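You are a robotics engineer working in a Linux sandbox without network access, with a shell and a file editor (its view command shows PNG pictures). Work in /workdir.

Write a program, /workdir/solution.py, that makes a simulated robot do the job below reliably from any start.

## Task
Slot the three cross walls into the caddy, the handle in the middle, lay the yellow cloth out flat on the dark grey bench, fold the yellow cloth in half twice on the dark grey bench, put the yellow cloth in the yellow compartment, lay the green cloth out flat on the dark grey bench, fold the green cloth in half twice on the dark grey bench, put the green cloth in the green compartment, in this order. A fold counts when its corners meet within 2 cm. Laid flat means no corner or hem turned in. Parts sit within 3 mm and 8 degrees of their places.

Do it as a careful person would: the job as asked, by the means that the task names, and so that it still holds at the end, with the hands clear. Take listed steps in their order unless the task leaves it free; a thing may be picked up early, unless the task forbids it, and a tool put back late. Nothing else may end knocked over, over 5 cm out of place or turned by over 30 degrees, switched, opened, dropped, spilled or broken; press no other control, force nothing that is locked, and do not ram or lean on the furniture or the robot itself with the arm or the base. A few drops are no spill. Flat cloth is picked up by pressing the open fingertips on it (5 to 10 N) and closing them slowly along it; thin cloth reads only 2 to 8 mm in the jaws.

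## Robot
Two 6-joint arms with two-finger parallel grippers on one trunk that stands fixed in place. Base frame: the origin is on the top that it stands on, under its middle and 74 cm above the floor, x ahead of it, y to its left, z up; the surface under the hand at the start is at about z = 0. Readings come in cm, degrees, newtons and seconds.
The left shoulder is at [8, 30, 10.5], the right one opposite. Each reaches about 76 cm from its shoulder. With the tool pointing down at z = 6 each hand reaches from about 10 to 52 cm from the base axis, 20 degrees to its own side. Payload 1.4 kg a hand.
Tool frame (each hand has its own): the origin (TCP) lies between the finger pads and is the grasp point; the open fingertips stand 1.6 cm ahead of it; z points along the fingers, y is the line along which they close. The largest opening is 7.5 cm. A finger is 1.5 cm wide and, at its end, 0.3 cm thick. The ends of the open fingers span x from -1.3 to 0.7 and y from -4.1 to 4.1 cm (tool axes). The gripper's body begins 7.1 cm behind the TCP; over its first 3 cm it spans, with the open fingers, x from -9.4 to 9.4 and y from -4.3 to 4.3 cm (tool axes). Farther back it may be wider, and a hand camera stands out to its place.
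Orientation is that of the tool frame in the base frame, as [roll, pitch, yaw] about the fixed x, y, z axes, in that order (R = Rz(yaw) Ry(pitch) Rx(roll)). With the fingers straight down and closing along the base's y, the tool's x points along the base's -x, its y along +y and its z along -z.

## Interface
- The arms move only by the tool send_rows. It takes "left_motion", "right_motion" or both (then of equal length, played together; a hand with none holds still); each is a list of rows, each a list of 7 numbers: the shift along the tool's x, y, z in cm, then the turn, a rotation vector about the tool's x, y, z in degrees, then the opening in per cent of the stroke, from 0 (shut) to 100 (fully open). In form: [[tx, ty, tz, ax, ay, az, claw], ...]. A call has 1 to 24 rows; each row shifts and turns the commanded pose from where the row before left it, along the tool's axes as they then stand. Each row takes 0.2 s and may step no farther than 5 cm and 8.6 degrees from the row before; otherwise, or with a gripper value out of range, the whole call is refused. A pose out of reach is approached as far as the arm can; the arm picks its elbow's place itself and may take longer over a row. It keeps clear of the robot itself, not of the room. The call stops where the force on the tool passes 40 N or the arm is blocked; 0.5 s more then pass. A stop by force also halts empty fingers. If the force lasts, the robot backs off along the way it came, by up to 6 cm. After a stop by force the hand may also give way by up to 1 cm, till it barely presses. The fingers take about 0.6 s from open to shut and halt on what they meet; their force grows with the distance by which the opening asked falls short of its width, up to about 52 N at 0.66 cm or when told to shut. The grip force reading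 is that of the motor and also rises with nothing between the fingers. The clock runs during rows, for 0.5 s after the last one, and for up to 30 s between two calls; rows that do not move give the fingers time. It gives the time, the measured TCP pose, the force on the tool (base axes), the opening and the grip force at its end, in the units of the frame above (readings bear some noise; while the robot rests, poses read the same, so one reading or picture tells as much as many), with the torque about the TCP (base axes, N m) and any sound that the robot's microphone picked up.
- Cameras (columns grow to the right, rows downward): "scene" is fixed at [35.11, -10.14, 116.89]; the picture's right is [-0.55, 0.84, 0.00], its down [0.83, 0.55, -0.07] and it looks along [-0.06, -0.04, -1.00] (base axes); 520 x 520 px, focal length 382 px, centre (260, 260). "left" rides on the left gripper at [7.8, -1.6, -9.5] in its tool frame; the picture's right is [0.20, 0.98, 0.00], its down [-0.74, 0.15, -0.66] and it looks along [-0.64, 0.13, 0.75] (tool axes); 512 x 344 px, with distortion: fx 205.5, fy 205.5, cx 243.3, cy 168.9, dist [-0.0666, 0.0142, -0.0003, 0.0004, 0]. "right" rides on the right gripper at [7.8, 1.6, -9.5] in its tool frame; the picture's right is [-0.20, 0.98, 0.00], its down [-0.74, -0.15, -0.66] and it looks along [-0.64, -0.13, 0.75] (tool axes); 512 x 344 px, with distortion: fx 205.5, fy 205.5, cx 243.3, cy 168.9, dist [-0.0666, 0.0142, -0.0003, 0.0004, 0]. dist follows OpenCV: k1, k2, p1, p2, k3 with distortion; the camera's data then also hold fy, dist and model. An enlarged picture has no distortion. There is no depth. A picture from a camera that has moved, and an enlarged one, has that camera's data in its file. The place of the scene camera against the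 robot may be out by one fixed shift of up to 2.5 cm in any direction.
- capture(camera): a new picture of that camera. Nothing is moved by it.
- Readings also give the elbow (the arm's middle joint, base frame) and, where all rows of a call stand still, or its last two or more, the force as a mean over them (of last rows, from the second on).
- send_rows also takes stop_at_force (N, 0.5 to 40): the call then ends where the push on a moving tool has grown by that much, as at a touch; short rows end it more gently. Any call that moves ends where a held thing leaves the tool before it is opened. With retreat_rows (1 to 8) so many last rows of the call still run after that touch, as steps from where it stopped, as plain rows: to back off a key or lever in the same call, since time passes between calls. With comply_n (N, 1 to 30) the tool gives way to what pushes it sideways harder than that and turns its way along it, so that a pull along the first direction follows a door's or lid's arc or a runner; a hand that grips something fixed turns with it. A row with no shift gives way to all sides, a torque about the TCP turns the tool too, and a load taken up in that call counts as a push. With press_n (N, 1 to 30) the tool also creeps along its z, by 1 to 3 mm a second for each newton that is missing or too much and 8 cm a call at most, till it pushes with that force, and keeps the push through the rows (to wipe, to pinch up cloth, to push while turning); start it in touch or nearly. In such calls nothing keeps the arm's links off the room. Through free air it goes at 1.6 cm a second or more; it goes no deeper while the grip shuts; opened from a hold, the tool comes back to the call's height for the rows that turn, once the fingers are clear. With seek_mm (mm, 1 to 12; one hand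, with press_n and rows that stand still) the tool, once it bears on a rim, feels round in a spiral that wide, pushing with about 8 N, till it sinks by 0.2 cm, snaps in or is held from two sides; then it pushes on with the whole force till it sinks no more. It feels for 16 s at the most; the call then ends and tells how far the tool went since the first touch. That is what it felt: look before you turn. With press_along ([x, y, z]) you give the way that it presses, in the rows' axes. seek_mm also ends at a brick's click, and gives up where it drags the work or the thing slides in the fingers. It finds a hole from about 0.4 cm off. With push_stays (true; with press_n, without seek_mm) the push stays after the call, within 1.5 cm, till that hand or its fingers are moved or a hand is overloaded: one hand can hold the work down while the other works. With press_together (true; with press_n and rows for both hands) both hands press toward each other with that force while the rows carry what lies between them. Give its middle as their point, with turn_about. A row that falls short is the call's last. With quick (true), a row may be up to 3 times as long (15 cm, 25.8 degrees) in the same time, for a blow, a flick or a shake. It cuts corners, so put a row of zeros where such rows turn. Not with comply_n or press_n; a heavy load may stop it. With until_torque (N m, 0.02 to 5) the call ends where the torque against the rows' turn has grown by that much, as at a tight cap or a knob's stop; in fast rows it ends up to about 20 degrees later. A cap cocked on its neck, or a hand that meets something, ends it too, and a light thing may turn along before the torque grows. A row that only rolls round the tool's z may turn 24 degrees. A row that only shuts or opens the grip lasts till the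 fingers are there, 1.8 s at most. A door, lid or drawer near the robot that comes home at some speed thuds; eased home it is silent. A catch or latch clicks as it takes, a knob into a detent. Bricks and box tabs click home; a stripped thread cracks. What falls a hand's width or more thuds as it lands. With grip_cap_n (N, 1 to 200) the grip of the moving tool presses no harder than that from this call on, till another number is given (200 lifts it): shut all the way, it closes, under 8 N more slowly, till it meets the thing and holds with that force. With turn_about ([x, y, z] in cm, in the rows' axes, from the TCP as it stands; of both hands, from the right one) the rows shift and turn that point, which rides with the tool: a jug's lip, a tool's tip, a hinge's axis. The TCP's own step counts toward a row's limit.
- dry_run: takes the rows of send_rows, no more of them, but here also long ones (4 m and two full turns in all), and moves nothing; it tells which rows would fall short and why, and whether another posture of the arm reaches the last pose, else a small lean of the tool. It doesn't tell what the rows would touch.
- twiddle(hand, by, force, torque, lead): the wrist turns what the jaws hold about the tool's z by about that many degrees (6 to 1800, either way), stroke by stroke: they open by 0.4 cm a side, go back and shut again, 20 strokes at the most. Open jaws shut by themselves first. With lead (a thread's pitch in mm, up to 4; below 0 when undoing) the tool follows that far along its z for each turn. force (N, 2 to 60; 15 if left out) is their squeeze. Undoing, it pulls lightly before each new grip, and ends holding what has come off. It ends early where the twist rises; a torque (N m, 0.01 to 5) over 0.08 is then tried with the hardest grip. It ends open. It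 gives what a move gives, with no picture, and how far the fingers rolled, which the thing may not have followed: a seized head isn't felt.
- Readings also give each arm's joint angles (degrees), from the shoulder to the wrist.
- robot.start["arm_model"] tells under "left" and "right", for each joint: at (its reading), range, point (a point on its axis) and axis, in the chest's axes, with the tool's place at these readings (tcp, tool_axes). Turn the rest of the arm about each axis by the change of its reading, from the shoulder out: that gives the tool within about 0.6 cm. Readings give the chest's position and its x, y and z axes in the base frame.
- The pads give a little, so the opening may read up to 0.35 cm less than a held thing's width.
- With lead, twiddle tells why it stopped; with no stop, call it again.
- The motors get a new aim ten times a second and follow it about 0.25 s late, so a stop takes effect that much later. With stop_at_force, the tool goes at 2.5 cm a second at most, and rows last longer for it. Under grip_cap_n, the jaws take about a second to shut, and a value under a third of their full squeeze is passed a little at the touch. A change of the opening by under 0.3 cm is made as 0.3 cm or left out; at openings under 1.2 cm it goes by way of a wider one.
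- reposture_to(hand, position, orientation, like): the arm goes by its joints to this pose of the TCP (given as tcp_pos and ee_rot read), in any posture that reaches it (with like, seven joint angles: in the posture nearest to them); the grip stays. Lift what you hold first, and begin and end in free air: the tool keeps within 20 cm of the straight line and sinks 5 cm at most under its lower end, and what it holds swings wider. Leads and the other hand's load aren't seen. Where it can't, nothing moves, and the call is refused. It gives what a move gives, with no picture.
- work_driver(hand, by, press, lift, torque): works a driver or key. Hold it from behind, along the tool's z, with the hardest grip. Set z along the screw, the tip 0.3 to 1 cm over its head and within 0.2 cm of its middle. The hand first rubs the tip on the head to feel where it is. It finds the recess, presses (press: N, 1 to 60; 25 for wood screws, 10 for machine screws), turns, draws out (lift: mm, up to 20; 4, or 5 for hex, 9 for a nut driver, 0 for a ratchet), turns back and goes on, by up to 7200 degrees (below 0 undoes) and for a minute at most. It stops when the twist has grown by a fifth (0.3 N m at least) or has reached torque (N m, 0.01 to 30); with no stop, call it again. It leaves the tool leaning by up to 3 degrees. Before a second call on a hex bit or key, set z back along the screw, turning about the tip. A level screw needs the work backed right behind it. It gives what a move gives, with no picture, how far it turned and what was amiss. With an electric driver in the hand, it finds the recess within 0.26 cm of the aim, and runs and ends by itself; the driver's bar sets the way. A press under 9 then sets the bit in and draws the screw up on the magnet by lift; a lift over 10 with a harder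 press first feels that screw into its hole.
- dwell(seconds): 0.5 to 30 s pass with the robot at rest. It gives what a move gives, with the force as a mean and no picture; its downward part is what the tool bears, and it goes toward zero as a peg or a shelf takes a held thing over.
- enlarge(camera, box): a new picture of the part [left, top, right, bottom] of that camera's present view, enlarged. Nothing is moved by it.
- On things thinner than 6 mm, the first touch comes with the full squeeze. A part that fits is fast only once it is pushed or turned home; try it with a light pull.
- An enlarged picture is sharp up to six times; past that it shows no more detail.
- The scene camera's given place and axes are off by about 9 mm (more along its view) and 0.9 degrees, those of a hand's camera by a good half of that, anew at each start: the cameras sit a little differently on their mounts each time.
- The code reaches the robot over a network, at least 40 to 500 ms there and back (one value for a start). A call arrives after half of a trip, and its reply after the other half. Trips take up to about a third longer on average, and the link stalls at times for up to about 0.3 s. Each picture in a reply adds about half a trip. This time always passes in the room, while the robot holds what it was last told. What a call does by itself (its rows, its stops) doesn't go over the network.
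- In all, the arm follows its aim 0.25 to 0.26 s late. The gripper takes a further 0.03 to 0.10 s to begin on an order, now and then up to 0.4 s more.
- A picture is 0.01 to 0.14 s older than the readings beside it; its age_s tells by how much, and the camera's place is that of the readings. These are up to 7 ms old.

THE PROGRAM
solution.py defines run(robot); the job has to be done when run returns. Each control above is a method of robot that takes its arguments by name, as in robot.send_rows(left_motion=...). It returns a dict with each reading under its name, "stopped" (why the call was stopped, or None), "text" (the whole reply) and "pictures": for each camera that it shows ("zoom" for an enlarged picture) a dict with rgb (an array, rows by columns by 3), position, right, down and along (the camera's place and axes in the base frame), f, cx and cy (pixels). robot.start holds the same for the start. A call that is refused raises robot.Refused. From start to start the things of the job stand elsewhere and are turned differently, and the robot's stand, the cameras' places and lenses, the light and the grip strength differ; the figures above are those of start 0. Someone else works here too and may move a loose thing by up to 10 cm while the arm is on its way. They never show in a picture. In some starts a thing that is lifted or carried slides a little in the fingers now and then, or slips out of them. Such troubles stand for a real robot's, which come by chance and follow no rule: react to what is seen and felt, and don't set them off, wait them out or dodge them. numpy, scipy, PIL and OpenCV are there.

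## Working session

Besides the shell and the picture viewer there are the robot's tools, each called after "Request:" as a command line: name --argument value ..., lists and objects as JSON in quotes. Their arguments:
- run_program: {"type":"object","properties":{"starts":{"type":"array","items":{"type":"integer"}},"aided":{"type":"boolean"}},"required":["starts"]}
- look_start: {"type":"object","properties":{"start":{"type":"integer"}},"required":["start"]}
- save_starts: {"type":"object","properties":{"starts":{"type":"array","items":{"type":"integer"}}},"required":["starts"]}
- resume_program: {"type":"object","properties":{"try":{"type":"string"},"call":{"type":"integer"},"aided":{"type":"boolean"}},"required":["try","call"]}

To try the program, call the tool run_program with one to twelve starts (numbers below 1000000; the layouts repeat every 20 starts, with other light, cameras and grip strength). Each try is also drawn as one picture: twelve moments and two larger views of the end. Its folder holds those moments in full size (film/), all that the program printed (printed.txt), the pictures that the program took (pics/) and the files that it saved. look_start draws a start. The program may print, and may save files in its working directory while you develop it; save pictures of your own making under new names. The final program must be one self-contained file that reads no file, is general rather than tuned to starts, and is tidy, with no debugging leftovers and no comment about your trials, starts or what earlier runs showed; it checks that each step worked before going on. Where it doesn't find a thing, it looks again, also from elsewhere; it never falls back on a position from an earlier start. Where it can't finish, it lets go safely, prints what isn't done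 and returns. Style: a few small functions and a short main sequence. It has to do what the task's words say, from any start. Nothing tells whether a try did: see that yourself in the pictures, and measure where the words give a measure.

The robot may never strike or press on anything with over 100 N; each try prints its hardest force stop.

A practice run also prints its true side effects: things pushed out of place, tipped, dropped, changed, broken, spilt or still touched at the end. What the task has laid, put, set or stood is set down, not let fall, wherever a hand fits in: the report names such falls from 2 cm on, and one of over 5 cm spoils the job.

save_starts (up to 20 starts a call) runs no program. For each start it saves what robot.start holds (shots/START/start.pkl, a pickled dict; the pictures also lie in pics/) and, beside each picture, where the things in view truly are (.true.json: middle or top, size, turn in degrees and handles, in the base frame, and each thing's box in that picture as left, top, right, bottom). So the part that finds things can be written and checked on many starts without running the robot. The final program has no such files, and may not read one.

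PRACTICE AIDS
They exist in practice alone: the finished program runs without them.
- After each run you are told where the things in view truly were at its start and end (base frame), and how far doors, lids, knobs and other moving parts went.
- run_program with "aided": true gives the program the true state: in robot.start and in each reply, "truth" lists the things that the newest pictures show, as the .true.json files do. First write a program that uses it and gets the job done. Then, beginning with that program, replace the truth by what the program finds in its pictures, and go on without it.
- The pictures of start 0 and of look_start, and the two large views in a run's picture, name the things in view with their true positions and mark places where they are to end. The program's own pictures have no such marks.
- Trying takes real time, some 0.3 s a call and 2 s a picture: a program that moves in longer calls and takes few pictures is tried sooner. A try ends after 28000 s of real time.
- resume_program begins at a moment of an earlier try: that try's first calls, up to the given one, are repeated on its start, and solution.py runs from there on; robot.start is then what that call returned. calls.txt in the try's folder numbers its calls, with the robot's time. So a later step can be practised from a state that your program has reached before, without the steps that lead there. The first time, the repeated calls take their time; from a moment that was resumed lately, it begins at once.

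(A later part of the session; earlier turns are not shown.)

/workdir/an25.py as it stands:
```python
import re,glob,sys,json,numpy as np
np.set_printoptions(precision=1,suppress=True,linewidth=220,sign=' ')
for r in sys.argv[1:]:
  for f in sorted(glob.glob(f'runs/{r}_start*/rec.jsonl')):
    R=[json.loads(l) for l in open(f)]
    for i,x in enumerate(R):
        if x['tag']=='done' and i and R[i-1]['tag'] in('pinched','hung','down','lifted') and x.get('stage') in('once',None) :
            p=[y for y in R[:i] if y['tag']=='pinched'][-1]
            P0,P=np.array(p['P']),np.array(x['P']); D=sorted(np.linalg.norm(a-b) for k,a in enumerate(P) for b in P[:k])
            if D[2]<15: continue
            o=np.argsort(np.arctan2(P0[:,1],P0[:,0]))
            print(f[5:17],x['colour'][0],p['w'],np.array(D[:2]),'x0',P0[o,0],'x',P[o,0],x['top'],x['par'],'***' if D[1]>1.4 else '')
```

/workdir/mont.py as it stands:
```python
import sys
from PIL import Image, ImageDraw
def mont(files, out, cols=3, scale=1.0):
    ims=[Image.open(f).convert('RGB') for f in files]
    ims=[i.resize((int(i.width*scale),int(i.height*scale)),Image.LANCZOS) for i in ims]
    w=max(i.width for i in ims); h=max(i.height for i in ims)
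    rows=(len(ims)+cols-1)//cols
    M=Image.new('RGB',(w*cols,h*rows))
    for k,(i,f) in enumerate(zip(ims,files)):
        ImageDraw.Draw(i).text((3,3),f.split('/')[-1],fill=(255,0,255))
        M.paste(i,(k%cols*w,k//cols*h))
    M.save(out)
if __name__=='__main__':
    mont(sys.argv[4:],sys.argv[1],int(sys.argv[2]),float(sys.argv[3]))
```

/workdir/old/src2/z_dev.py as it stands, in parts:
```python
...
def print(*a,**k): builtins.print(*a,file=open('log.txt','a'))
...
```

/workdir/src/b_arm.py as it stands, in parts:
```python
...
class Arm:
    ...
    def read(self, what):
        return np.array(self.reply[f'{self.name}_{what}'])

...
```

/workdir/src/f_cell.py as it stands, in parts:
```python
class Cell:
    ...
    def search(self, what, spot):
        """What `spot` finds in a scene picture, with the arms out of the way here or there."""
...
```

```bash
cd /workdir && python3 an25.py 083 084 | cut -c1-250; for s in 083_start192 084_start188 084_start184; do echo == $s; grep -E "see |RETRY|^##|pinched  w|done|hung|  down  " runs/$s/log.txt | grep -A14 "_once" | cut -c1-330; done
```

```text
083_start184 y [0.18, 0.22] [ 0.3  0.9] x0 [-11.6  12.2  12.2 -11.9] x [-2.1 -1.3 -0.9 -1.1] 1.3 {} 
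083_start184 g [0.2, 0.2] [ 0.5  0.9] x0 [-11.   12.8  12.6 -11.5] x [-1.5 -0.8 -0.1 -0.6] 1.5 {} 
083_start185 y [0.21, 0.24] [ 0.4  0.9] x0 [-11.4  12.5  12.4 -11.8] x [-2.1 -1.2 -0.3 -0.7] 1.4 {} 
083_start185 g [0.21, 0.24] [ 0.2  0.8] x0 [-10.3  13.3  12.8 -11.3] x [-1.  -0.3  0.1 -0.1] 1.2 {} 
083_start186 y [0.17, 0.17] [ 0.3  0.9] x0 [-11.3  12.6  12.4 -11.8] x [-2.1 -1.2 -0.5 -0.8] 1.4 {} 
083_start186 g [0.17, 0.17] [ 0.2  1. ] x0 [-11.3  12.7  12.3 -11.9] x [-2.  -1.  -0.6 -0.6] 1.4 {} 
083_start187 y [0.23, 0.19] [ 0.5  0.8] x0 [-11.5  12.3  12.3 -12. ] x [-2.3 -1.7 -0.4 -0.8] 1.4 {} 
083_start187 g [0.19, 0.19] [ 0.2  1. ] x0 [-11.1  12.7  12.5 -11.7] x [-2.1 -1.2 -0.  -0.2] 1.4 {} 
083_start188 y [0.21, 0.21] [ 0.1  0.7] x0 [-11.3  12.6  11.9 -11.8] x [-1.9 -1.4 -0.5 -0.6] 1.3 {} 
083_start188 g [0.21, 0.21] [ 0.6  0.9] x0 [-11.   12.8  12.3 -11.7] x [-1.6 -1.  -0.4 -0.9] 1.5 {} 
083_start189 y [0.18, 0.22] [ 0.3  0.9] x0 [-11.3  12.5  12.3 -11.9] x [-2.  -1.2 -0.5 -0.8] 1.5 {} 
083_start189 g [0.22, 0.22] [ 0.4  0.9] x0 [-11.1  12.2  12.  -12.2] x [-2.3 -1.6 -0.6 -1. ] 1.5 {} 
083_start190 y [0.2, 0.22] [ 0.2  1. ] x0 [-11.   12.6  12.5 -11.7] x [-2.  -1.1 -0.4 -0.6] 1.3 {} 
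083_start190 g [0.18, 0.19] [ 0.4  0.8] x0 [-11.3  12.6  12.5 -11.6] x [-1.9 -1.2 -0.4 -0.8] 1.3 {} 
083_start191 y [0.19, 0.2] [ 0.2  1. ] x0 [-11.4  12.3  12.  -12.1] x [-2.1 -1.1 -0.6 -0.8] 1.4 {} 
083_start191 g [0.2, 0.2] [ 0.4  0.9] x0 [-11.9  11.8  11.9 -12.3] x [-2.6 -1.9 -0.6 -1. ] 1.5 {} 
083_start192 y [0.18, 0.22] [ 0.8  3.2] x0 [-11.2  12.3  12.1 -12.2] x [-1.4 -1.3 -1.4 -4.6] 1.5 {} ***
083_start192 g [0.18, 0.18] [ 1.4  2.5] x0 [ -9.9  13.6  12.6 -11.4] x [-0.5  0.2 -0.4 -2.6] 3.5 {} ***
083_start193 y [0.18, 0.18] [ 0.5  1.1] x0 [-11.2  12.6  12.1 -12.1] x [-1.9 -0.9 -0.6 -1.1] 1.6 {} 
083_start193 g [0.18, 0.18] [ 0.4  1.1] x0 [-11.1  12.1  11.7 -12.1] x [-2.4 -1.6 -1.  -1.3] 1.5 {} 
083_start194 y [0.18, 0.19] [ 0.3  1. ] x0 [-11.4  12.5  12.3 -11.8] x [-1.8 -0.8 -0.7 -0.9] 1.4 {} 
083_start194 g [0.22, 0.24] [ 0.5  0.8] x0 [-11.4  12.3  12.1 -12. ] x [-1.8 -1.1 -0.5 -0.9] 1.4 {} 
083_start195 y [0.2, 0.22] [ 0.2  1. ] x0 [-10.8  12.9  12.2 -11.9] x [-1.5 -0.5 -0.8 -0.7] 1.4 {} 
083_start195 g [0.2, 0.22] [ 0.1  1. ] x0 [-11.4  12.2  11.9 -12.2] x [-2.2 -1.3 -0.7 -0.8] 1.6 {} 
084_start184 y [0.2, 0.35] [ 0.3  1.7] x0 [-10.4  12.9  12.3 -11.8] x [-2.4 -0.7 -0.4 -0.6] 1.6 {} ***
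084_start185 y [0.21, 0.17] [ 0.3  1. ] x0 [-11.2  12.7  12.3 -11.8] x [-2.1 -1.1 -0.4 -0.6] 1.3 {} 
084_start186 y [0.21, 0.17] [ 0.2  1.1] x0 [-11.3  12.6  12.4 -11.7] x [-2.  -0.9 -0.2 -0.4] 1.4 {} 
084_start187 y [0.23, 0.23] [ 0.1  1. ] x0 [-10.4  13.4  12.6 -11.6] x [-1.1 -0.1 -0.  -0.1] 1.3 {} 
084_start188 y [0.19, 0.21] [ 1.   1.7] x0 [-11.3  12.5  12.6 -11.7] x [-1.6 -1.2 -3.3 -4.8] 3.3 {} ***
084_start189 y [0.22, 0.18] [ 0.3  0.9] x0 [-11.2  12.6  12.3 -12. ] x [-2.  -1.2 -0.9 -1.2] 1.5 {} 
084_start190 y [0.2, 0.22] [ 0.1  1. ] x0 [-11.7  12.2  12.5 -11.8] x [-2.3 -1.3 -0.4 -0.4] 1.4 {} 
084_start191 y [0.19, 0.22] [ 0.2  1.1] x0 [-11.6  12.2  12.3 -11.8] x [-2.3 -1.2 -0.4 -0.4] 1.2 {} 
084_start192 y [0.18, 0.18] [ 0.7  0.9] x0 [-11.4  12.2  12.5 -11.9] x [-2.  -1.3 -0.8 -1.3] 1.7 {} 
084_start193 y [0.18, 0.18] [ 0.7  1.1] x0 [-11.2  12.5  11.8 -12.4] x [-1.8 -0.8 -1.  -1.7] 1.7 {} 
084_start194 y [0.18, 0.18] [ 0.1  0.9] x0 [-11.3  12.6  12.3 -11.8] x [-1.7 -0.8 -0.6 -0.7] 1.3 {} 
084_start195 y [0.2, 0.2] [ 0.2  0.8] x0 [-10.8  12.7  12.  -12. ] x [-1.7 -0.9 -0.6 -0.7] 1.3 {} 
== 083_start192
## yellow_once call 133 t=235.1
   pinched  w [0.18 0.22] d [23.5 24.3 28.  28.2 36.6 37.2] P [ 12.3 -14.5   0.1] [12.1 13.7  0.1] [-12.2  13.4   0.1] [-11.2 -14.6   0.3]
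  see yellow at [ 23.9 -26.7] 0.0 size [14.4 28. ] area 372 bow [-0.08 -0.08] sides [27.11 13.11 27.46 13.2 ] fill [0.29 0.29 0.31 0.28] TRUE open 0.51 top 1.5 d [ 0.8  3.2 26.8 26.8 27.6 27.6] corners [ 31.2 -40.9   0.2] [ 30.3 -13.4   0.1] [ 27.1 -13.6   0.1] [ 31.1 -40.1   0.1]
   done     w [3.   3.03] d [ 0.8  3.2 26.8 26.8 27.6 27.6] P [ -1.3 -14.5   0.2] [-1.4 13.1  0.1] [-4.6 12.9  0.1] [ -1.4 -13.7   0.1]
## yellow_twice call 154 t=281.1
  see yellow at [ 31.9  -25.92] -81.1 size [14.21 28.65] area 370 bow [-0.09 -0.11] sides [27.07 13.18 27.44 13.42] fill [0.28 0.3  0.31 0.28] TRUE open 0.53 top 1.5 d [ 0.8  3.2 26.9 26.9 27.7 27.7] corners [ 18.5 -34.9   0.2] [ 46.  -30.8   0.1] [ 45.3 -27.7   0.1] [ 19.3 -34.7   0.1]
  see yellow at [ 31.67 -25.71] -156.3 size [14.14 27.98] area 366 bow [-0.16 -0.08] sides [26.87 13.24 27.4  13.57] fill [0.29 0.28 0.3  0.26] TRUE open 0.52 top 1.6 d [ 0.9  3.  26.5 26.7 27.3 27.5] corners [ 19.4 -15.7   0.1] [ 30.8 -40.6   0.1] [ 33.6 -39.3   0.1] [ 19.9 -16.4   0.1]
  see yellow at [ 32.08 -25.67] -169.0 size [14.16 28.07] area 366 bow [-0.08 -0.03] sides [26.89 13.3  27.05 13.52] fill [0.29 0.31 0.3  0.27] TRUE open 0.51 top 1.6 d [ 0.8  3.2 26.8 26.9 27.7 27.7] corners [ 22.6 -13.2   0.1] [ 28.  -40.3   0.1] [ 31.1 -39.5   0.1] [ 22.8 -14.    0.1]
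   pinched  w [0.   0.26] d [ 0.9  1.9 23.8 24.7 24.7 25.6] P [-14.1  -6.9   0.2] [11.3 -4.8  3. ] [10.4 -3.8  1.7] [-13.2  -6.9   0.1]
   down     w [0.   0.26] d [1.1 1.8 5.  5.7 5.8 6.4] P [-14.1  -7.    0.2] [-9.8 -5.   4.5] [-10.2  -4.    3. ] [-13.   -6.8   0.1]
  see yellow at [ 30.82 -18.47] -76.5 size [14.79 14.38] area 195 bow [ 0.03 -0.06] sides [13.72 13.33 13.33 14.26] fill [0.29 0.3  0.29 0.3 ] TRUE open 0.28 top 2.2 d [0.7 1.2 1.5 2.7 3.1 3.3] corners [ 22.5 -13.1   0.1] [ 23.1 -12.7   0.1] [ 25.  -14.4   1.8] [ 22.9 -14.2   0.1]
   done     w [0.   3.03] d [0.7 1.2 1.5 2.7 3.1 3.3] P [-14.2  -7.    0.1] [-14.5  -6.4   0.1] [-12.4  -4.8   1.8] [-13.   -6.8   0.1]
## yellow_in call 250 t=448.5
  see yellow at [ 30.68 -25.32] 5.9 size [14.91 14.64] area 196 bow [0.01 0.17] sides [13.89 13.1  13.26 14.38] fill [0.31 0.36 0.28 0.29] TRUE open 0.27 top 2.0 d [0.7 1.  1.4 2.6 3.  3.2] corners [ 25.2 -33.    0.1] [ 24.9 -32.4   0.1] [ 26.9 -31.    1.9] [ 26.2 -32.8   0.1]
  see yellow at [ 30.57 -26.09] 71.6 size [14.68 15.  ] area 194 bow [-0.03  0.17] sides [13.91 12.85 13.07 14.08] fill [0.32 0.38 0.29 0.3 ] TRUE open 0.28 top 2.1 d [0.5 1.  1.3 2.4 3.1 3.2] corners [ 35.3 -35.    0.1] [ 34.8 -35.1   0.1] [ 34.9 -32.5   1.9] [ 35.5 -34.    0.1]
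--
## green_once call 384 t=727.9
   pinched  w [0.18 0.18] d [23.5 24.  27.7 27.9 36.  37.2] P [ 13.6 -14.3   0.3] [12.6 13.6  0.1] [-11.4  13.2   0.1] [ -9.9 -14.5   0.1]
  see green at [ 24.52 -26.81] 2.1 size [14.54 29.11] area 377 bow [-0.53  0.06] sides [27.67 12.15 27.55 13.5 ] fill [0.31 0.31 0.31 0.25] TRUE open 0.52 top 3.5 d [ 1.4  2.5 26.8 28.  28.  29.2] corners [ 33.1 -41.3   0.3] [ 32.1 -13.3   0.1] [ 29.9 -12.2   0.2] [ 32.4 -40.1   0.1]
   done     w [3.03 3.  ] d [ 1.4  2.5 26.8 28.  28.  29.2] P [  0.2 -14.6   0.3] [-0.4 13.4  0.1] [-2.6 14.5  0.2] [ -0.5 -13.4   0.1]
## green_twice call 408 t=773.6
  see green at [ 32.3  -26.12] -79.3 size [14.49 29.39] area 377 bow [-0.53 -0.09] sides [27.53 12.19 28.   13.6 ] fill [0.31 0.28 0.31 0.25] TRUE open 0.52 top 3.5 d [ 1.4  2.5 26.9 28.  28.  29.2] corners [ 20.1 -36.1   0.3] [ 47.7 -30.9   0.1] [ 48.3 -28.5   0.1] [ 21.1 -35.1   0.1]
  see green at [ 33.26 -25.84] -180.5 size [14.55 28.99] area 384 bow [-0.28  0.12] sides [27.35 13.42 27.76 13.78] fill [0.32 0.25 0.3  0.26] TRUE open 0.54 top 3.5 d [ 1.4  2.6 26.6 27.8 27.9 29.1] corners [ 27.2 -11.5   0.3] [ 26.9 -39.3   0.1] [ 29.1 -40.5   0.1] [ 27.9 -12.6   0.1]
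RETRY twice Lost('the fingers did not get all the layers')
  see green at [ 33.33 -26.02] -180.9 size [14.51 28.83] area 363 bow [-0.7  -0.15] sides [26.65 11.84 27.25 13.64] fill [0.31 0.28 0.31 0.26] TRUE open 0.5 top 2.2 d [ 1.5  2.9 26.  26.4 27.3 27.7] corners [ 27.3 -11.6   0.4] [ 27.2 -39.    0.1] [ 30.  -39.2   0.9] [ 28.  -12.9   0.1]
   pinched  w [0.   0.22] d [ 1.5  3.8 22.2 22.9 23.6 24.2] P [-14.   -6.1   0.1] [10.  -6.   3.1] [ 9.5 -3.5  0.4] [-12.7  -5.3   0.1]
   down     w [0.   0.22] d [1.6 4.1 4.1 4.2 4.4 5.5] P [-13.9  -6.1   0.2] [-12.3  -5.1   4.2] [-9.7 -2.9  1.8] [-12.5  -5.3   0.1]
  see green at [ 34.11 -17.45] -93.4 size [14.83 14.36] area 180 bow [ 0.2  -0.27] sides [13.62 11.84 13.6  13.59] fill [0.3  0.29 0.3  0.33] TRUE open 0.25 top 3.6 d [1.  1.6 2.2 2.6 3.5 3.7] corners [ 28.5 -10.2   0.2] [29.  -9.7  0.9] [ 30.5 -12.7   2. ] [ 29.  -11.7   0.1]
   done     w [0.   2.96] d [1.  1.6 2.2 2.6 3.5 3.7] P [-15.7  -5.1   0.2] [-16.2  -4.6   0.9] [-13.3  -3.    2. ] [-14.2  -4.6   0.1]
## green_in call 523 t=971.2
  see green at [ 31.07 -25.68] -3.1 size [14.51 14.34] area 181 bow [0.26 0.  ] sides [13.67 11.97 13.49 13.78] fill [0.34 0.32 0.26 0.31] TRUE open 0.26 top 3.3 d [1.2 1.6 2.3 2.6 3.5 3.6] corners [ 23.9 -32.5   0.2] [ 23.3 -31.8   0.9] [ 26.2 -30.4   1.9] [ 25.4 -32.    0.1]
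== 084_start188
## yellow_once call 148 t=242.4
   pinched  w [0.19 0.21] d [23.8 24.3 28.1 28.1 36.6 37.4] P [ 12.5 -14.7   0.1] [12.6 13.4  0.1] [-11.7  13.8   0.1] [-11.4 -14.3   0.3]
   hung     w [0.19 0.21] d [ 0.9  1.9 26.3 27.  27.2 27.9] P [  6.5 -14.    2.2] [ 8.7 13.7  3.2] [ 7.  13.2  2.4] [  6.4 -13.1   2.2]
   down     w [0.19 0.21] d [ 1.   1.1 27.1 27.5 28.2 28.6] P [ -1.2 -14.5   0.1] [-1.8 13.7  0.2] [-2.7 14.1  0.1] [ -1.5 -13.4   0.1]
  see yellow at [ 23.34 -24.82] 3.3 size [14.37 28.94] area 383 bow [-0.07  0.16] sides [27.61 13.17 26.69 13.65] fill [0.35 0.33 0.32 0.26] TRUE open 0.54 top 3.3 d [ 1.   1.7 27.2 28.1 28.1 29. ] corners [ 31.2 -39.    0.1] [ 29.6 -10.9   0.2] [ 28.1 -10.1   0.1] [ 30.8 -38.1   0.1]
   done     w [2.94 3.04] d [ 1.   1.7 27.2 28.1 28.1 29. ] P [ -1.2 -13.4   0.1] [-3.3 14.6  0.2] [-4.8 15.4  0.1] [ -1.6 -12.5   0.1]
## yellow_twice call 171 t=283.2
  see yellow at [ 32.09 -24.98] -87.8 size [14.06 28.89] area 377 bow [-0.29  0.01] sides [27.57 12.35 27.35 13.55] fill [0.34 0.31 0.3  0.27] TRUE open 0.52 top 2.7 d [ 1.   1.7 27.1 28.  28.1 29. ] corners [ 18.  -32.6   0.1] [ 46.1 -31.5   0.2] [ 46.8 -29.9   0.1] [ 19.  -32.3   0.1]
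  see yellow at [ 32.23 -25.85] -173.8 size [14.2  29.09] area 380 bow [-0.27 -0.14] sides [27.47 12.85 28.05 13.58] fill [0.31 0.25 0.3  0.28] TRUE open 0.53 top 2.8 d [ 1.1  1.7 27.  27.9 28.1 29. ] corners [ 23.7 -12.1   0.1] [ 26.9 -39.9   0.2] [ 28.5 -40.6   0.1] [ 24.1 -13.1   0.1]
RETRY twice Lost('the fingers did not get all the layers')
  see yellow at [ 32.37 -26.06] -173.3 size [14.22 29.24] area 381 bow [-0.2  -0.16] sides [27.61 12.55 28.09 13.58] fill [0.33 0.28 0.31 0.27] TRUE open 0.53 top 2.7 d [ 1.   1.6 27.3 27.9 28.2 28.8] corners [ 23.7 -12.4   0.1] [ 27.4 -40.3   0.1] [ 28.9 -40.7   0.1] [ 24.1 -13.3   0.1]
   pinched  w [0.  0.8] d [ 1.1  3.4 24.6 25.  25.6 26. ] P [-14.5  -6.9   0.2] [10.9 -5.9  3.4] [11.5 -4.9  0.2] [-13.5  -6.7   0. ]
   down     w [0.   0.76] d [1.  4.1 5.6 5.7 6.1 6.7] P [-14.5  -7.    0.1] [-10.9  -6.2   5. ] [-8.5 -4.8  2. ] [-13.6  -6.6   0.1]
  see yellow at [ 31.27 -17.85] -82.1 size [15.05 14.54] area 196 bow [0.02 0.31] sides [13.79 13.45 13.11 13.89] fill [0.32 0.36 0.28 0.29] TRUE open 0.28 top 2.2 d [0.5 1.  1.3 1.5 1.5 1.6] corners [ 23.6 -12.5   0.1] [ 23.4 -12.    0.2] [ 24.5 -12.4   1.1] [ 24.1 -13.4   0.1]
   done     w [0. 3.] d [0.5 1.  1.3 1.5 1.5 1.6] P [-14.5  -7.1   0.1] [-15.   -7.3   0.2] [-14.5  -6.2   1.1] [-13.6  -6.7   0.1]
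== 084_start184
## yellow_once call 140 t=242.8
   pinched  w [0.2  0.35] d [23.3 24.1 27.9 28.2 36.2 37.3] P [ 12.9 -14.8   0.1] [12.3 13.4  0.1] [-11.8  13.    0.1] [-10.4 -14.8   0.3]
   hung     w [0.2 0.2] d [ 1.1  1.3 26.5 27.1 27.4 28. ] P [  8.5 -15.4   2.1] [ 8.1 12.7  1.3] [ 7.4 12.   0.7] [  7.8 -14.4   2.7]
   down     w [0.2 0.2] d [ 0.3  1.8 27.7 27.9 28.  28.2] P [ -0.7 -15.1   0.1] [-0.4 13.1  0.2] [-0.5 12.9  0.1] [ -2.5 -14.8   0.1]
  see yellow at [ 24.8 -27.2] 0.0 size [14.6 28.6] area 383 bow [-0.24  0.01] sides [27.65 13.41 28.05 13.4 ] fill [0.29 0.28 0.3  0.27] TRUE open 0.53 top 1.6 d [ 0.3  1.7 27.7 27.8 28.  28.1] corners [ 32.2 -41.7   0.1] [ 31.5 -13.6   0.2] [ 31.4 -13.9   0.1] [ 30.5 -41.6   0.1]
   done     w [3.04 3.01] d [ 0.3  1.7 27.7 27.8 28.  28.1] P [ -0.7 -15.    0.1] [-0.4 13.1  0.2] [-0.5 12.9  0.1] [ -2.4 -14.8   0.1]
## yellow_twice call 164 t=283.9
  see yellow at [ 32.3  -25.75] -91.0 size [14.37 29.01] area 381 bow [-0.19 -0.17] sides [27.76 13.4  27.56 13.62] fill [0.27 0.28 0.32 0.28] TRUE open 0.53 top 1.5 d [ 0.3  1.4 27.6 27.9 28.  28.2] corners [ 17.7 -32.8   0.2] [ 45.9 -33.2   0.2] [ 45.6 -33.1   0.1] [ 18.  -31.4   0.1]
  see yellow at [ 32.48 -26.01] -182.7 size [14.87 28.82] area 386 bow [-0.11 -0.13] sides [27.77 13.82 27.49 14.32] fill [0.28 0.29 0.32 0.25] TRUE open 0.54 top 1.5 d [ 0.3  1.4 27.7 27.9 27.9 28.1] corners [ 25.8 -11.5   0.2] [ 25.  -39.6   0.2] [ 25.2 -39.4   0.1] [ 27.2 -11.8   0.1]
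   pinched  w [0.   0.29] d [ 0.9  1.4 24.8 24.9 25.  25.1] P [-13.7  -7.1   0.4] [11.4 -6.2  1. ] [11.2 -6.3  0.1] [-13.6  -5.8   0. ]
   down     w [0.   0.29] d [1.7 1.8 6.1 6.6 6.7 7.2] P [-16.1  -8.7   0.1] [-9.8 -6.7  3.2] [-9.7 -6.9  1.5] [-15.6  -7.    0.1]
  see yellow at [ 31.05 -14.22] -106.5 size [16.04 14.53] area 212 bow [0.04 0.17] sides [13.39 15.42 13.27 13.85] fill [0.31 0.29 0.35 0.32] TRUE open 0.29 top 2.0 d [1.3 1.4 1.8 1.9 1.9 2.6] corners [25.7 -6.9  0.1] [26.7 -5.3  0.5] [26.6 -6.4  1.1] [27.3 -7.8  0.1]
   done     w [0.   2.99] d [1.3 1.4 1.8 1.9 1.9 2.6] P [-18.8  -7.6   0.1] [-20.5  -6.8   0.5] [-19.4  -6.7   1.1] [-18.   -6.    0.1]
## yellow_in call 247 t=426.9
  see yellow at [ 30.63 -25.07] -176.8 size [16.38 14.31] area 211 bow [0.26 0.18] sides [13.35 15.59 13.04 14.37] fill [0.32 0.29 0.31 0.31] TRUE open 0.29 top 2.0 d [1.2 1.4 1.8 1.8 1.9 2.6] corners [ 35.7 -17.5   0.1] [ 37.5 -17.8   0.5] [ 36.5 -18.2   1. ] [ 35.4 -19.3   0.1]
```

```bash
cd /workdir && ls runs/084_start188/ | grep "^k" | sed -n 28,50p | tr '\n' ' '; ls runs/084_start188/film | head -20
```

```text
k028_68.jpg k029_70.jpg k030_71.jpg k031_71.jpg k032_74.jpg k033_81.jpg k034_82.jpg k035_85.jpg k036_86.jpg k037_86.jpg k038_87.jpg k039_91.jpg k040_92.jpg k041_92.jpg k042_96.jpg k043_99.jpg k044_99.jpg k045_101.jpg k046_102.jpg k047_102.jpg k048_105.jpg k049_113.jpg k050_121.jpg 00_0s.png
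01_36s.png
02_59s.png
03_91s.png
04_133s.png
05_166s.png
06_221s.png
07_262s.png
08_363s.png
09_477s.png
10_532s.png
11_590s.png
```

```bash
cd /workdir && ls runs/084_start188/ | grep "^k" | sed -n 55,80p | tr '\n' ' '; echo; ls runs/084_start186/ | grep "^k" | sed -n 45,72p | tr '\n' ' '
```

```text
k055_150s.jpg k056_150s.jpg k057_151s.jpg k058_151s.jpg k059_163pil.jpg k060_165hul.jpg k061_167dol.jpg k062_171c.jpg k063_186c.jpg k064_203c.jpg k065_209s.jpg k066_223mir.jpg k067_239c.jpg k068_245s.jpg k069_256pir.jpg k070_260unr.jpg k071_262s.jpg k072_264s.jpg k073_266s.jpg k074_268dor.jpg k075_283irr.jpg k076_286c.jpg k077_289.jpg k078_304c.jpg k079_317c.jpg k080_328unl.jpg 
k045_106.jpg k046_107.jpg k047_111.jpg k048_112.jpg k049_112.jpg k050_116.jpg k051_120.jpg k052_123.jpg k053_123.jpg k054_125.jpg k055_126.jpg k056_126.jpg k057_129.jpg k058_136.jpg k059_137.jpg k060_141.jpg k061_142.jpg k062_142.jpg k063_143.jpg k064_147.jpg k065_148.jpg k066_148.jpg k067_151.jpg k068_151.jpg k069_153.jpg k070_154.jpg k071_154.jpg k072_157.jpg 
```

```bash
cd /workdir && python3 mont.py /tmp/m.png 4 0.9 runs/084_start188/k059_163pil.jpg runs/084_start188/k061_167dol.jpg runs/084_start188/k062_171c.jpg runs/084_start188/k063_186c.jpg $(ls runs/084_start186/*pil.jpg | head -1) $(ls runs/084_start186/*dol.jpg | head -1) $(ls runs/084_start186/*c.jpg | tail -6 | head -2)
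```

```text
(no output)
```

View /tmp/m.png

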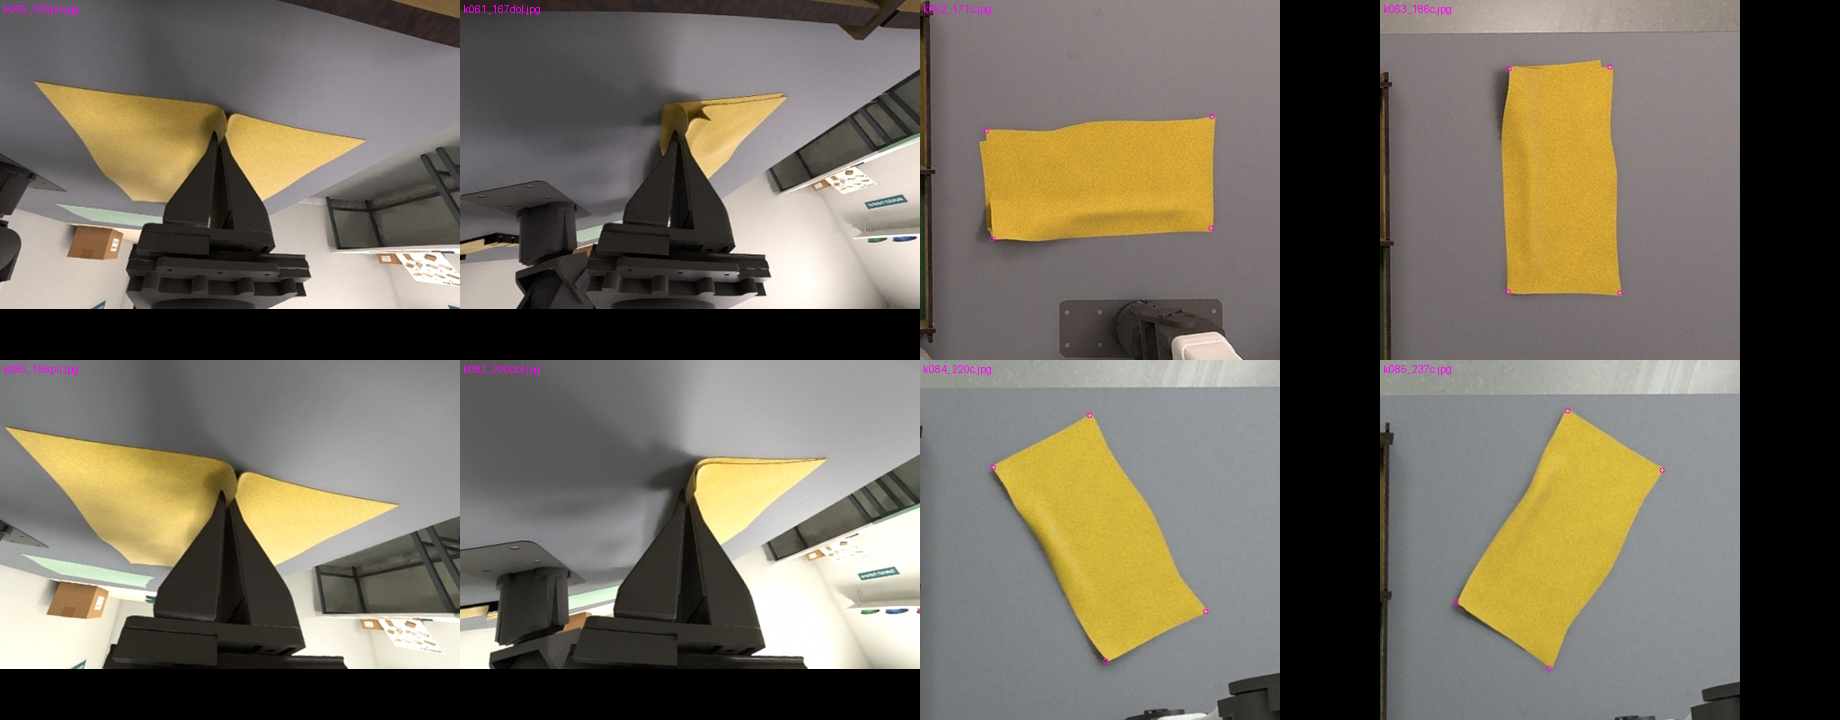

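```bash
cd /workdir && for s in runs/084_start*; do echo $s; grep -E "^   (hung|down|done) " $s/log.txt | head -3 | sed -E 's/ d \[[^]]*\]//' | cut -c1-200; done
```

```text
runs/084_start184
   hung     w [0.2 0.2] P [  8.5 -15.4   2.1] [ 8.1 12.7  1.3] [ 7.4 12.   0.7] [  7.8 -14.4   2.7]
   down     w [0.2 0.2] P [ -0.7 -15.1   0.1] [-0.4 13.1  0.2] [-0.5 12.9  0.1] [ -2.5 -14.8   0.1]
   done     w [3.04 3.01] P [ -0.7 -15.    0.1] [-0.4 13.1  0.2] [-0.5 12.9  0.1] [ -2.4 -14.8   0.1]
runs/084_start185
   hung     w [0.21 0.17] P [  6.9 -15.4   2.1] [ 8.  12.7  1.3] [ 6.9 12.4  0.7] [  6.4 -14.7   2.5]
   down     w [0.21 0.17] P [ -1.2 -15.1   0.2] [-0.4 13.1  0.2] [-0.6 13.   0.1] [ -2.1 -14.7   0.1]
   done     w [3.01 3.01] P [ -1.1 -15.1   0.1] [-0.4 13.1  0.2] [-0.6 12.9  0.1] [ -2.1 -14.7   0.1]
runs/084_start186
   hung     w [0.21 0.17] P [  7.1 -15.1   2. ] [ 7.9 13.1  1.3] [ 7.6 12.3  0.7] [  6.7 -14.2   2.4]
   down     w [0.21 0.17] P [ -0.9 -14.9   0.2] [-0.2 13.3  0.2] [-0.4 13.2  0.1] [ -2.  -14.6   0.1]
   done     w [3.04 3.01] P [ -0.9 -14.9   0.1] [-0.2 13.3  0.2] [-0.4 13.2  0.1] [ -2.  -14.6   0.1]
runs/084_start187
   hung     w [0.23 0.23] P [  7.8 -14.6   2.3] [ 8.7 13.6  2.3] [ 8.1 13.3  1.7] [  7.2 -14.    2.6]
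   down     w [0.23 0.23] P [ -0.1 -14.9   0.2] [-0.  13.3  0.2] [-0.1 13.4  0.1] [ -1.  -14.6   0.1]
   done     w [3.04 3.  ] P [ -0.1 -14.9   0.2] [-0.  13.4  0.2] [-0.1 13.4  0.1] [ -1.1 -14.6   0.1]
runs/084_start188
   hung     w [0.19 0.21] P [  6.5 -14.    2.2] [ 8.7 13.7  3.2] [ 7.  13.2  2.4] [  6.4 -13.1   2.2]
   down     w [0.19 0.21] P [ -1.2 -14.5   0.1] [-1.8 13.7  0.2] [-2.7 14.1  0.1] [ -1.5 -13.4   0.1]
   done     w [2.94 3.04] P [ -1.2 -13.4   0.1] [-3.3 14.6  0.2] [-4.8 15.4  0.1] [ -1.6 -12.5   0.1]
runs/084_start189
   hung     w [0.22 0.18] P [  7.1 -14.9   2.4] [ 8.8 13.1  2.8] [ 7.7 13.2  2.2] [  6.8 -14.4   2.7]
   down     w [0.22 0.18] P [ -1.2 -14.9   0.1] [-0.9 13.3  0.2] [-1.2 13.3  0.1] [ -2.1 -14.6   0.1]
   done     w [3.03 3.03] P [ -1.2 -14.9   0.1] [-0.9 13.3  0.2] [-1.2 13.3  0.1] [ -2.1 -14.6   0.1]
runs/084_start190
   hung     w [0.2  0.22] P [  6.4 -14.6   2.3] [ 8.3 13.5  2.9] [ 8.2 12.9  2.2] [  6.  -13.9   2.5]
   down     w [0.2  0.22] P [ -1.3 -14.9   0.2] [-0.3 13.3  0.2] [-0.3 13.2  0.1] [ -2.4 -14.6   0.1]
   done     w [3.   2.98] P [ -1.3 -14.9   0.2] [-0.4 13.2  0.2] [-0.4 13.1  0.1] [ -2.3 -14.6   0.1]
runs/084_start191
   hung     w [0.19 0.22] P [  7.1 -15.2   2.3] [ 8.1 12.9  1.7] [ 7.7 12.2  1.1] [  6.7 -14.6   2.8]
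   down     w [0.19 0.2 ] P [ -1.2 -14.9   0.2] [-0.4 13.2  0.2] [-0.4 13.1  0.1] [ -2.3 -14.8   0.1]
   done     w [2.99 3.04] P [ -1.2 -14.9   0.2] [-0.4 13.2  0.2] [-0.4 13.   0.1] [ -2.3 -14.8   0.1]
runs/084_start192
   hung     w [0.18 0.18] P [  7.9 -14.9   2.4] [ 8.2 13.1  1.2] [ 7.1 12.5  0.7] [  7.1 -14.2   2.7]
   down     w [0.18 0.18] P [ -1.3 -14.8   0.2] [-0.7 13.4  0.2] [-1.4 13.6  0.1] [ -2.  -14.3   0.1]
   done     w [3.   3.03] P [ -1.3 -14.9   0.2] [-0.7 13.3  0.2] [-1.3 13.6  0.1] [ -2.  -14.3   0.1]
runs/084_start193
   hung     w [0.18 0.18] P [  7.4 -14.6   2.3] [ 8.9 13.5  3. ] [ 8.1 12.6  2.2] [  7.1 -13.7   2.4]
   down     w [0.18 0.18] P [ -0.8 -14.3   0.1] [-1.  13.9  0.2] [-1.7 14.1  0.1] [ -1.8 -13.8   0.1]
   done     w [2.96 3.03] P [ -0.8 -14.3   0.1] [-1.  13.9  0.2] [-1.7 14.1  0.1] [ -1.8 -13.8   0.1]
runs/084_start194
   hung     w [0.18 0.18] P [  8.7 -15.4   2.4] [ 8.3 12.7  1.5] [ 8.1 12.3  0.9] [  8.2 -14.6   2.8]
   down     w [0.18 0.18] P [ -0.8 -14.7   0.2] [-0.6 13.5  0.2] [-0.6 13.5  0.1] [ -1.7 -14.5   0.1]
   done     w [3.01 3.02] P [ -0.8 -14.7   0.2] [-0.6 13.5  0.2] [-0.7 13.5  0.1] [ -1.7 -14.6   0.1]
runs/084_start195
   hung     w [0.2 0.2] P [  9.8 -15.8   2.4] [ 7.  12.   0.1] [ 5.  11.9  0.1] [  8.9 -14.8   2.9]
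   down     w [0.2 0.2] P [ -0.9 -14.6   0.2] [-0.7 13.5  0.2] [-0.7 13.5  0.1] [ -1.7 -14.5   0.1]
   done     w [2.98 2.98] P [ -0.9 -14.7   0.2] [-0.6 13.5  0.2] [-0.7 13.4  0.1] [ -1.7 -14.6   0.1]
```

```bash
cd /workdir && cat > an28.py <<'E'
import glob,sys,json,numpy as np
np.set_printoptions(precision=2,suppress=True,linewidth=250,sign=' ',floatmode='fixed')
out=[]
for r in sys.argv[1:]:
  for f in sorted(glob.glob(f'runs/{r}_start*/rec.jsonl')):
    R=[json.loads(l) for l in open(f)]
    for i,x in enumerate(R):
        if x['stage']=='once' and x['tag']=='before' and R[i+1]['tag']=='pinched':
            b,p=R[i:i+2]; d=[y for y in R[i:] if y['tag']=='done'][0]
            B,P,D=np.array(b['P']),np.array(p['P']),np.array(d['P'])
            row=[]
            for k,s in ((0,1),(1,-1)):
                idx=sorted([j for j in range(4) if B[j,1]*s>0],key=lambda j:B[j,0])
                n,fr=idx; mid=(B[n,0]+B[fr,0])/2
                row+=[p['tips'][k][0]-mid,P[n,0]-B[n,0],P[fr,0]-B[fr,0],B[fr,0]-B[n,0],D[fr,0]-D[n,0],D[fr,1]-D[n,1]]
            out.append(row); print(f[5:17],x['colour'][0],np.array(row[:6]),np.array(row[6:]))
print('tip-mid, near moved, far moved, side, top-bottom x, y;  left | right'); print(np.median(out,0)); print(np.std(out,0))
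E
python3 an28.py 082 083 084
```

```text
083_start184 y [ 0.19  2.29 -2.01 28.41  0.20  0.19] [-0.90  2.00 -2.41 28.21  0.79 -0.32]
083_start184 g [ 0.12  2.30 -2.00 28.40  0.50 -0.11] [-1.21  2.10 -2.31 28.21  0.69 -0.51]
083_start185 y [ 0.10  2.10 -2.10 28.40  0.41  0.09] [-0.74  2.00 -2.20 28.10  0.89 -0.32]
083_start185 g [-0.69  2.09 -2.20 28.41  0.20  0.09] [-0.91  2.60 -1.90 28.11  0.68 -0.42]
083_start186 y [-0.05  2.20 -1.91 28.32  0.30  0.09] [-0.84  2.11 -2.11 28.13  0.88 -0.34]
083_start186 g [ 0.13  2.20 -2.00 28.40  0.01  0.20] [-0.55  2.21 -2.00 28.21  0.99 -0.32]
083_start187 y [-0.13  2.10 -1.90 28.30  0.40  0.20] [-1.09  2.00 -2.40 28.20  0.60 -0.60]
083_start187 g [-0.21  2.20 -2.01 28.41  0.20  0.10] [-0.91  2.20 -2.20 28.20  0.89 -0.41]
083_start188 y [-0.13  2.00 -2.69 28.42  0.10  0.00] [-1.00  2.10 -2.20 28.22  0.52 -0.49]
083_start188 g [ 0.00  2.19 -2.20 28.40  0.49 -0.42] [-0.78  2.40 -2.00 28.21  0.58 -0.62]
083_start189 y [-0.19  1.90 -2.31 28.41  0.30 -0.01] [-1.35  2.00 -2.41 28.21  0.79 -0.32]
083_start189 g [ 0.13  1.90 -2.20 28.30  0.40 -0.10] [-0.85  2.60 -2.30 28.20  0.69 -0.51]
083_start190 y [-0.05  2.20 -1.90 28.32  0.20 -0.11] [-0.85  2.51 -2.11 28.22  0.88 -0.44]
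083_start190 g [ 0.21  2.30 -1.90 28.30  0.31  0.20] [-1.36  1.91 -2.40 28.21  0.69 -0.41]
083_start191 y [ 0.56  2.21 -2.02 28.34  0.21  0.08] [-0.56  2.21 -2.23 28.14  0.99 -0.20]
083_start191 g [ 0.37  2.10 -2.10 28.40  0.40  0.00] [-0.66  2.00 -2.50 28.20  0.69 -0.51]
083_start192 y [-0.38  1.90 -2.20 28.40  3.20  0.16] [-0.98  2.10 -2.20 27.80  0.09 -0.80]
083_start192 g [-1.22  2.00 -2.10 28.10  2.20 -1.10] [-1.85  2.40 -1.90 27.80  0.69 -1.20]
083_start193 y [ 0.25  1.90 -2.20 28.33  0.50 -0.02] [-0.87  2.19 -2.10 28.02  0.99 -0.45]
083_start193 g [ 0.22  2.00 -2.20 28.00  0.30 -0.20] [-1.37  2.00 -2.40 27.60  0.80 -0.70]
083_start194 y [-0.00  2.10 -2.01 28.22  0.30  0.09] [-0.54  2.10 -2.21 28.21  0.99 -0.33]
083_start194 g [ 0.10  2.10 -2.10 28.30  0.41  0.20] [-0.67  2.00 -2.40 28.20  0.70 -0.40]
083_start195 y [-0.49  2.09 -2.10 28.31 -0.09  0.20] [-0.49  2.60 -1.91 28.22  0.99 -0.13]
083_start195 g [-0.47  1.90 -2.40 28.40  0.10  0.00] [-0.68  2.20 -2.30 28.20  0.99 -0.21]
084_start184 y [ 0.07  2.08 -2.10 28.31  0.11  0.30] [-0.64  3.00 -1.81 28.12  1.70 -0.16]
084_start185 y [ 0.08  2.10 -2.21 28.41  0.21  0.19] [-0.79  2.20 -2.10 28.21  0.99 -0.33]
084_start186 y [-0.01  2.10 -2.01 28.22  0.20  0.09] [-0.87  2.20 -2.11 28.22  1.08 -0.35]
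084_start187 y [-0.43  2.10 -2.01 28.26  0.10  0.00] [-1.58  2.21 -2.11 28.16  0.99 -0.25]
084_start188 y [ 0.05  2.00 -2.00 28.32  1.51 -0.77] [-0.97  2.20 -2.20 28.22  0.42 -0.89]
084_start189 y [-0.21  1.80 -2.20 28.32  0.30 -0.02] [-0.87  2.31 -2.10 28.22  0.88 -0.35]
084_start190 y [ 0.36  2.21 -1.82 28.33  0.01  0.10] [-1.06  1.82 -2.42 28.13  0.99 -0.25]
084_start191 y [-0.04  2.11 -2.22 28.44  0.01  0.19] [-1.25  1.80 -2.62 28.23  1.10 -0.16]
084_start192 y [-0.44  1.91 -2.10 28.41  0.59 -0.31] [-1.17  1.80 -2.30 27.70  0.68 -0.61]
084_start193 y [ 0.20  1.80 -2.30 28.32  0.69 -0.22] [-0.39  2.60 -1.89 28.11  0.99 -0.54]
084_start194 y [-0.25  2.10 -2.21 28.41  0.10  0.00] [-0.81  2.00 -2.30 28.20  0.90 -0.11]
084_start195 y [-0.50  1.89 -2.40 28.31  0.10  0.10] [-0.56  2.70 -2.00 28.21  0.80 -0.12]
tip-mid, near moved, far moved, side, top-bottom x, y;  left | right
[-0.01  2.10 -2.10 28.33  0.30  0.08 -0.87  2.19 -2.20 28.20  0.88 -0.38]
[ 0.34  0.13  0.17  0.09  0.62  0.27  0.32  0.27  0.19  0.15  0.25  0.23]
```

```bash
cd /workdir && python3 an25.py 070 071 072 073 074 075 076 077 078 079 080 081 082 2>/dev/null | cut -c1-170 | awk '{print}' | python3 -c "
import sys,re
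L=sys.stdin.read().split('\n'); n=0
for l in L:
    m=re.search(r'\[([\d.]+), ([\d.]+)\]',l)
    if m:
        n+=1
        if max(float(m[1]),float(m[2]))>=.255: print(l)
print(n)"; cat e43.py e45.py mk.sh; cat mockc.py | head -60
```

```text
070_start60/ y [0.18, 0.31] [ 0.4  1. ] x0 [-10.7  10.8  12.8 -11.2] x [-0.6  0.3 -0.2 -0.6] 1.6 {'lead': 0} 
070_start61/ y [0.18, 0.3] [ 0.8  1.2] x0 [ -9.5  11.2  12.4 -11.8] x [-1.7 -2.4 -0.3 -0.4] 2.4 {'lead': 0} 
070_start66/ y [0.17, 0.38] [ 0.8  1. ] x0 [-11.3  11.4  12.5 -11.6] x [-2.  -2.1 -0.4 -0.5] 2.3 {'lead': 0} 
070_start69/ g [0.19, 0.32] [ 1.1  1.6] x0 [ -9.2  10.9  12.3 -11.8] x [-2.  -3.  -0.5 -0.8] 2.6 {'lead': 0} ***
072_start81/ y [0.29, 0.19] [ 0.6  0.8] x0 [-10.3  13.5  12.8 -11.3] x [-0.6  0.   0.2 -0.3] 1.6 {'opening': 5.2, 'bias': -0.15} 
072_start90/ y [0.18, 0.26] [ 0.5  0.9] x0 [-11.3  12.5  12.4 -11.7] x [-1.9 -1.1 -0.6 -1.1] 1.5 {'opening': 5.2, 'bias': -0.15} 
131

STEPS[:]=STEPS[:7]
cd /workdir; cat src/[a-y]_*.py src/z_dev.py $1 > solution.py
# whole pipeline offline, with a made-up cloth
import sys,pickle,os,numpy as np
from mock import Mock
def go(n,show):
    g={}; exec(open('/workdir/solution.py').read(),g); os.chdir('/workdir'); m=Mock(n)
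    os.makedirs('/tmp/mock',exist_ok=True); os.chdir('/tmp/mock'); os.system('rm -f *')
    fit0=g['fit']
    g['fit']=lambda v,b,w,o=(),**k: fit0(v,b,w,o,**k) if v.size[0]==v.size[1] else (b,.5)
    g['Arm'].width=property(lambda a: float(a.read('gripper_width')) if a.read('gripper_width')>.25 else type('W',(float,),{'__lt__':lambda s,o:o>.3,'__gt__':lambda s,o:True})(.4))
    g['solve_errors']=lambda arms,s,c:(c,[1]*6)
    S={}
    def see(cell,colour,expected,toward=0.):
        cell.stand_aside(); st=g['DEV']['stage']; k=S[colour,st]=S.get((colour,st),0)+1; g['DEV']['view']=None
        s={'flat':(28.4,28.4),'once':(14.2,28.4),'twice':(14,14.1),'in':(14,14)}[st]; ang=toward-ANG
        if st=='flat' and k>1: expected=np.array([32.5,-26.1,0])
        if st=='flat' and k==1: ang=30
        if st=='twice' and k<=2: s=(14.2,28.4)
        if st=='flat' and k==2: s=(SP,SP); expected=np.array([43-SP/2,-23.5,0])
        G=g['ground_grid']((-s[0]/2-1,-s[1]/2-1),(s[0]/2+1,s[1]/2+1),.2); mask=(abs(G[...,0])<s[0]/2)&(abs(G[...,1])<s[1]/2)
        return g['Patch'](G@g['turn']([0,0,-ang])+expected,mask,toward)
    g['see_cloth']=see; g['Patch'].bow=(-.4,.3); g['sight_hem']=lambda cell,v,c,corner,o,i,s,d=0,whole=1:corner+i*s; g['tr']=g['keep_patch']=g['cloth_patch']=lambda *a:None
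    if SKIP: g['slot_wall']=lambda cell,i:(cell.slotted.append(i),cell.waiting.pop(),setattr(cell,'rest',g['rest_with'](cell.waiting).placed(*cell.rest.pose)))
    g['run'](m); L=[l for l in open('log.txt') if l.startswith(('##','== move','Trou','  File','RETRY',' spread','   span','   STOP','   TEXT')) or 'Error' in l or 'Trouble' in l]; print(n,''.join(L)[-show:])
ANG=float(os.environ.get('ANG',0)); SKIP=int(os.environ.get('SKIP',1)); SP=float(os.environ.get('SP',20))
for n in sys.argv[2:]: go(int(n),int(sys.argv[1]))
```

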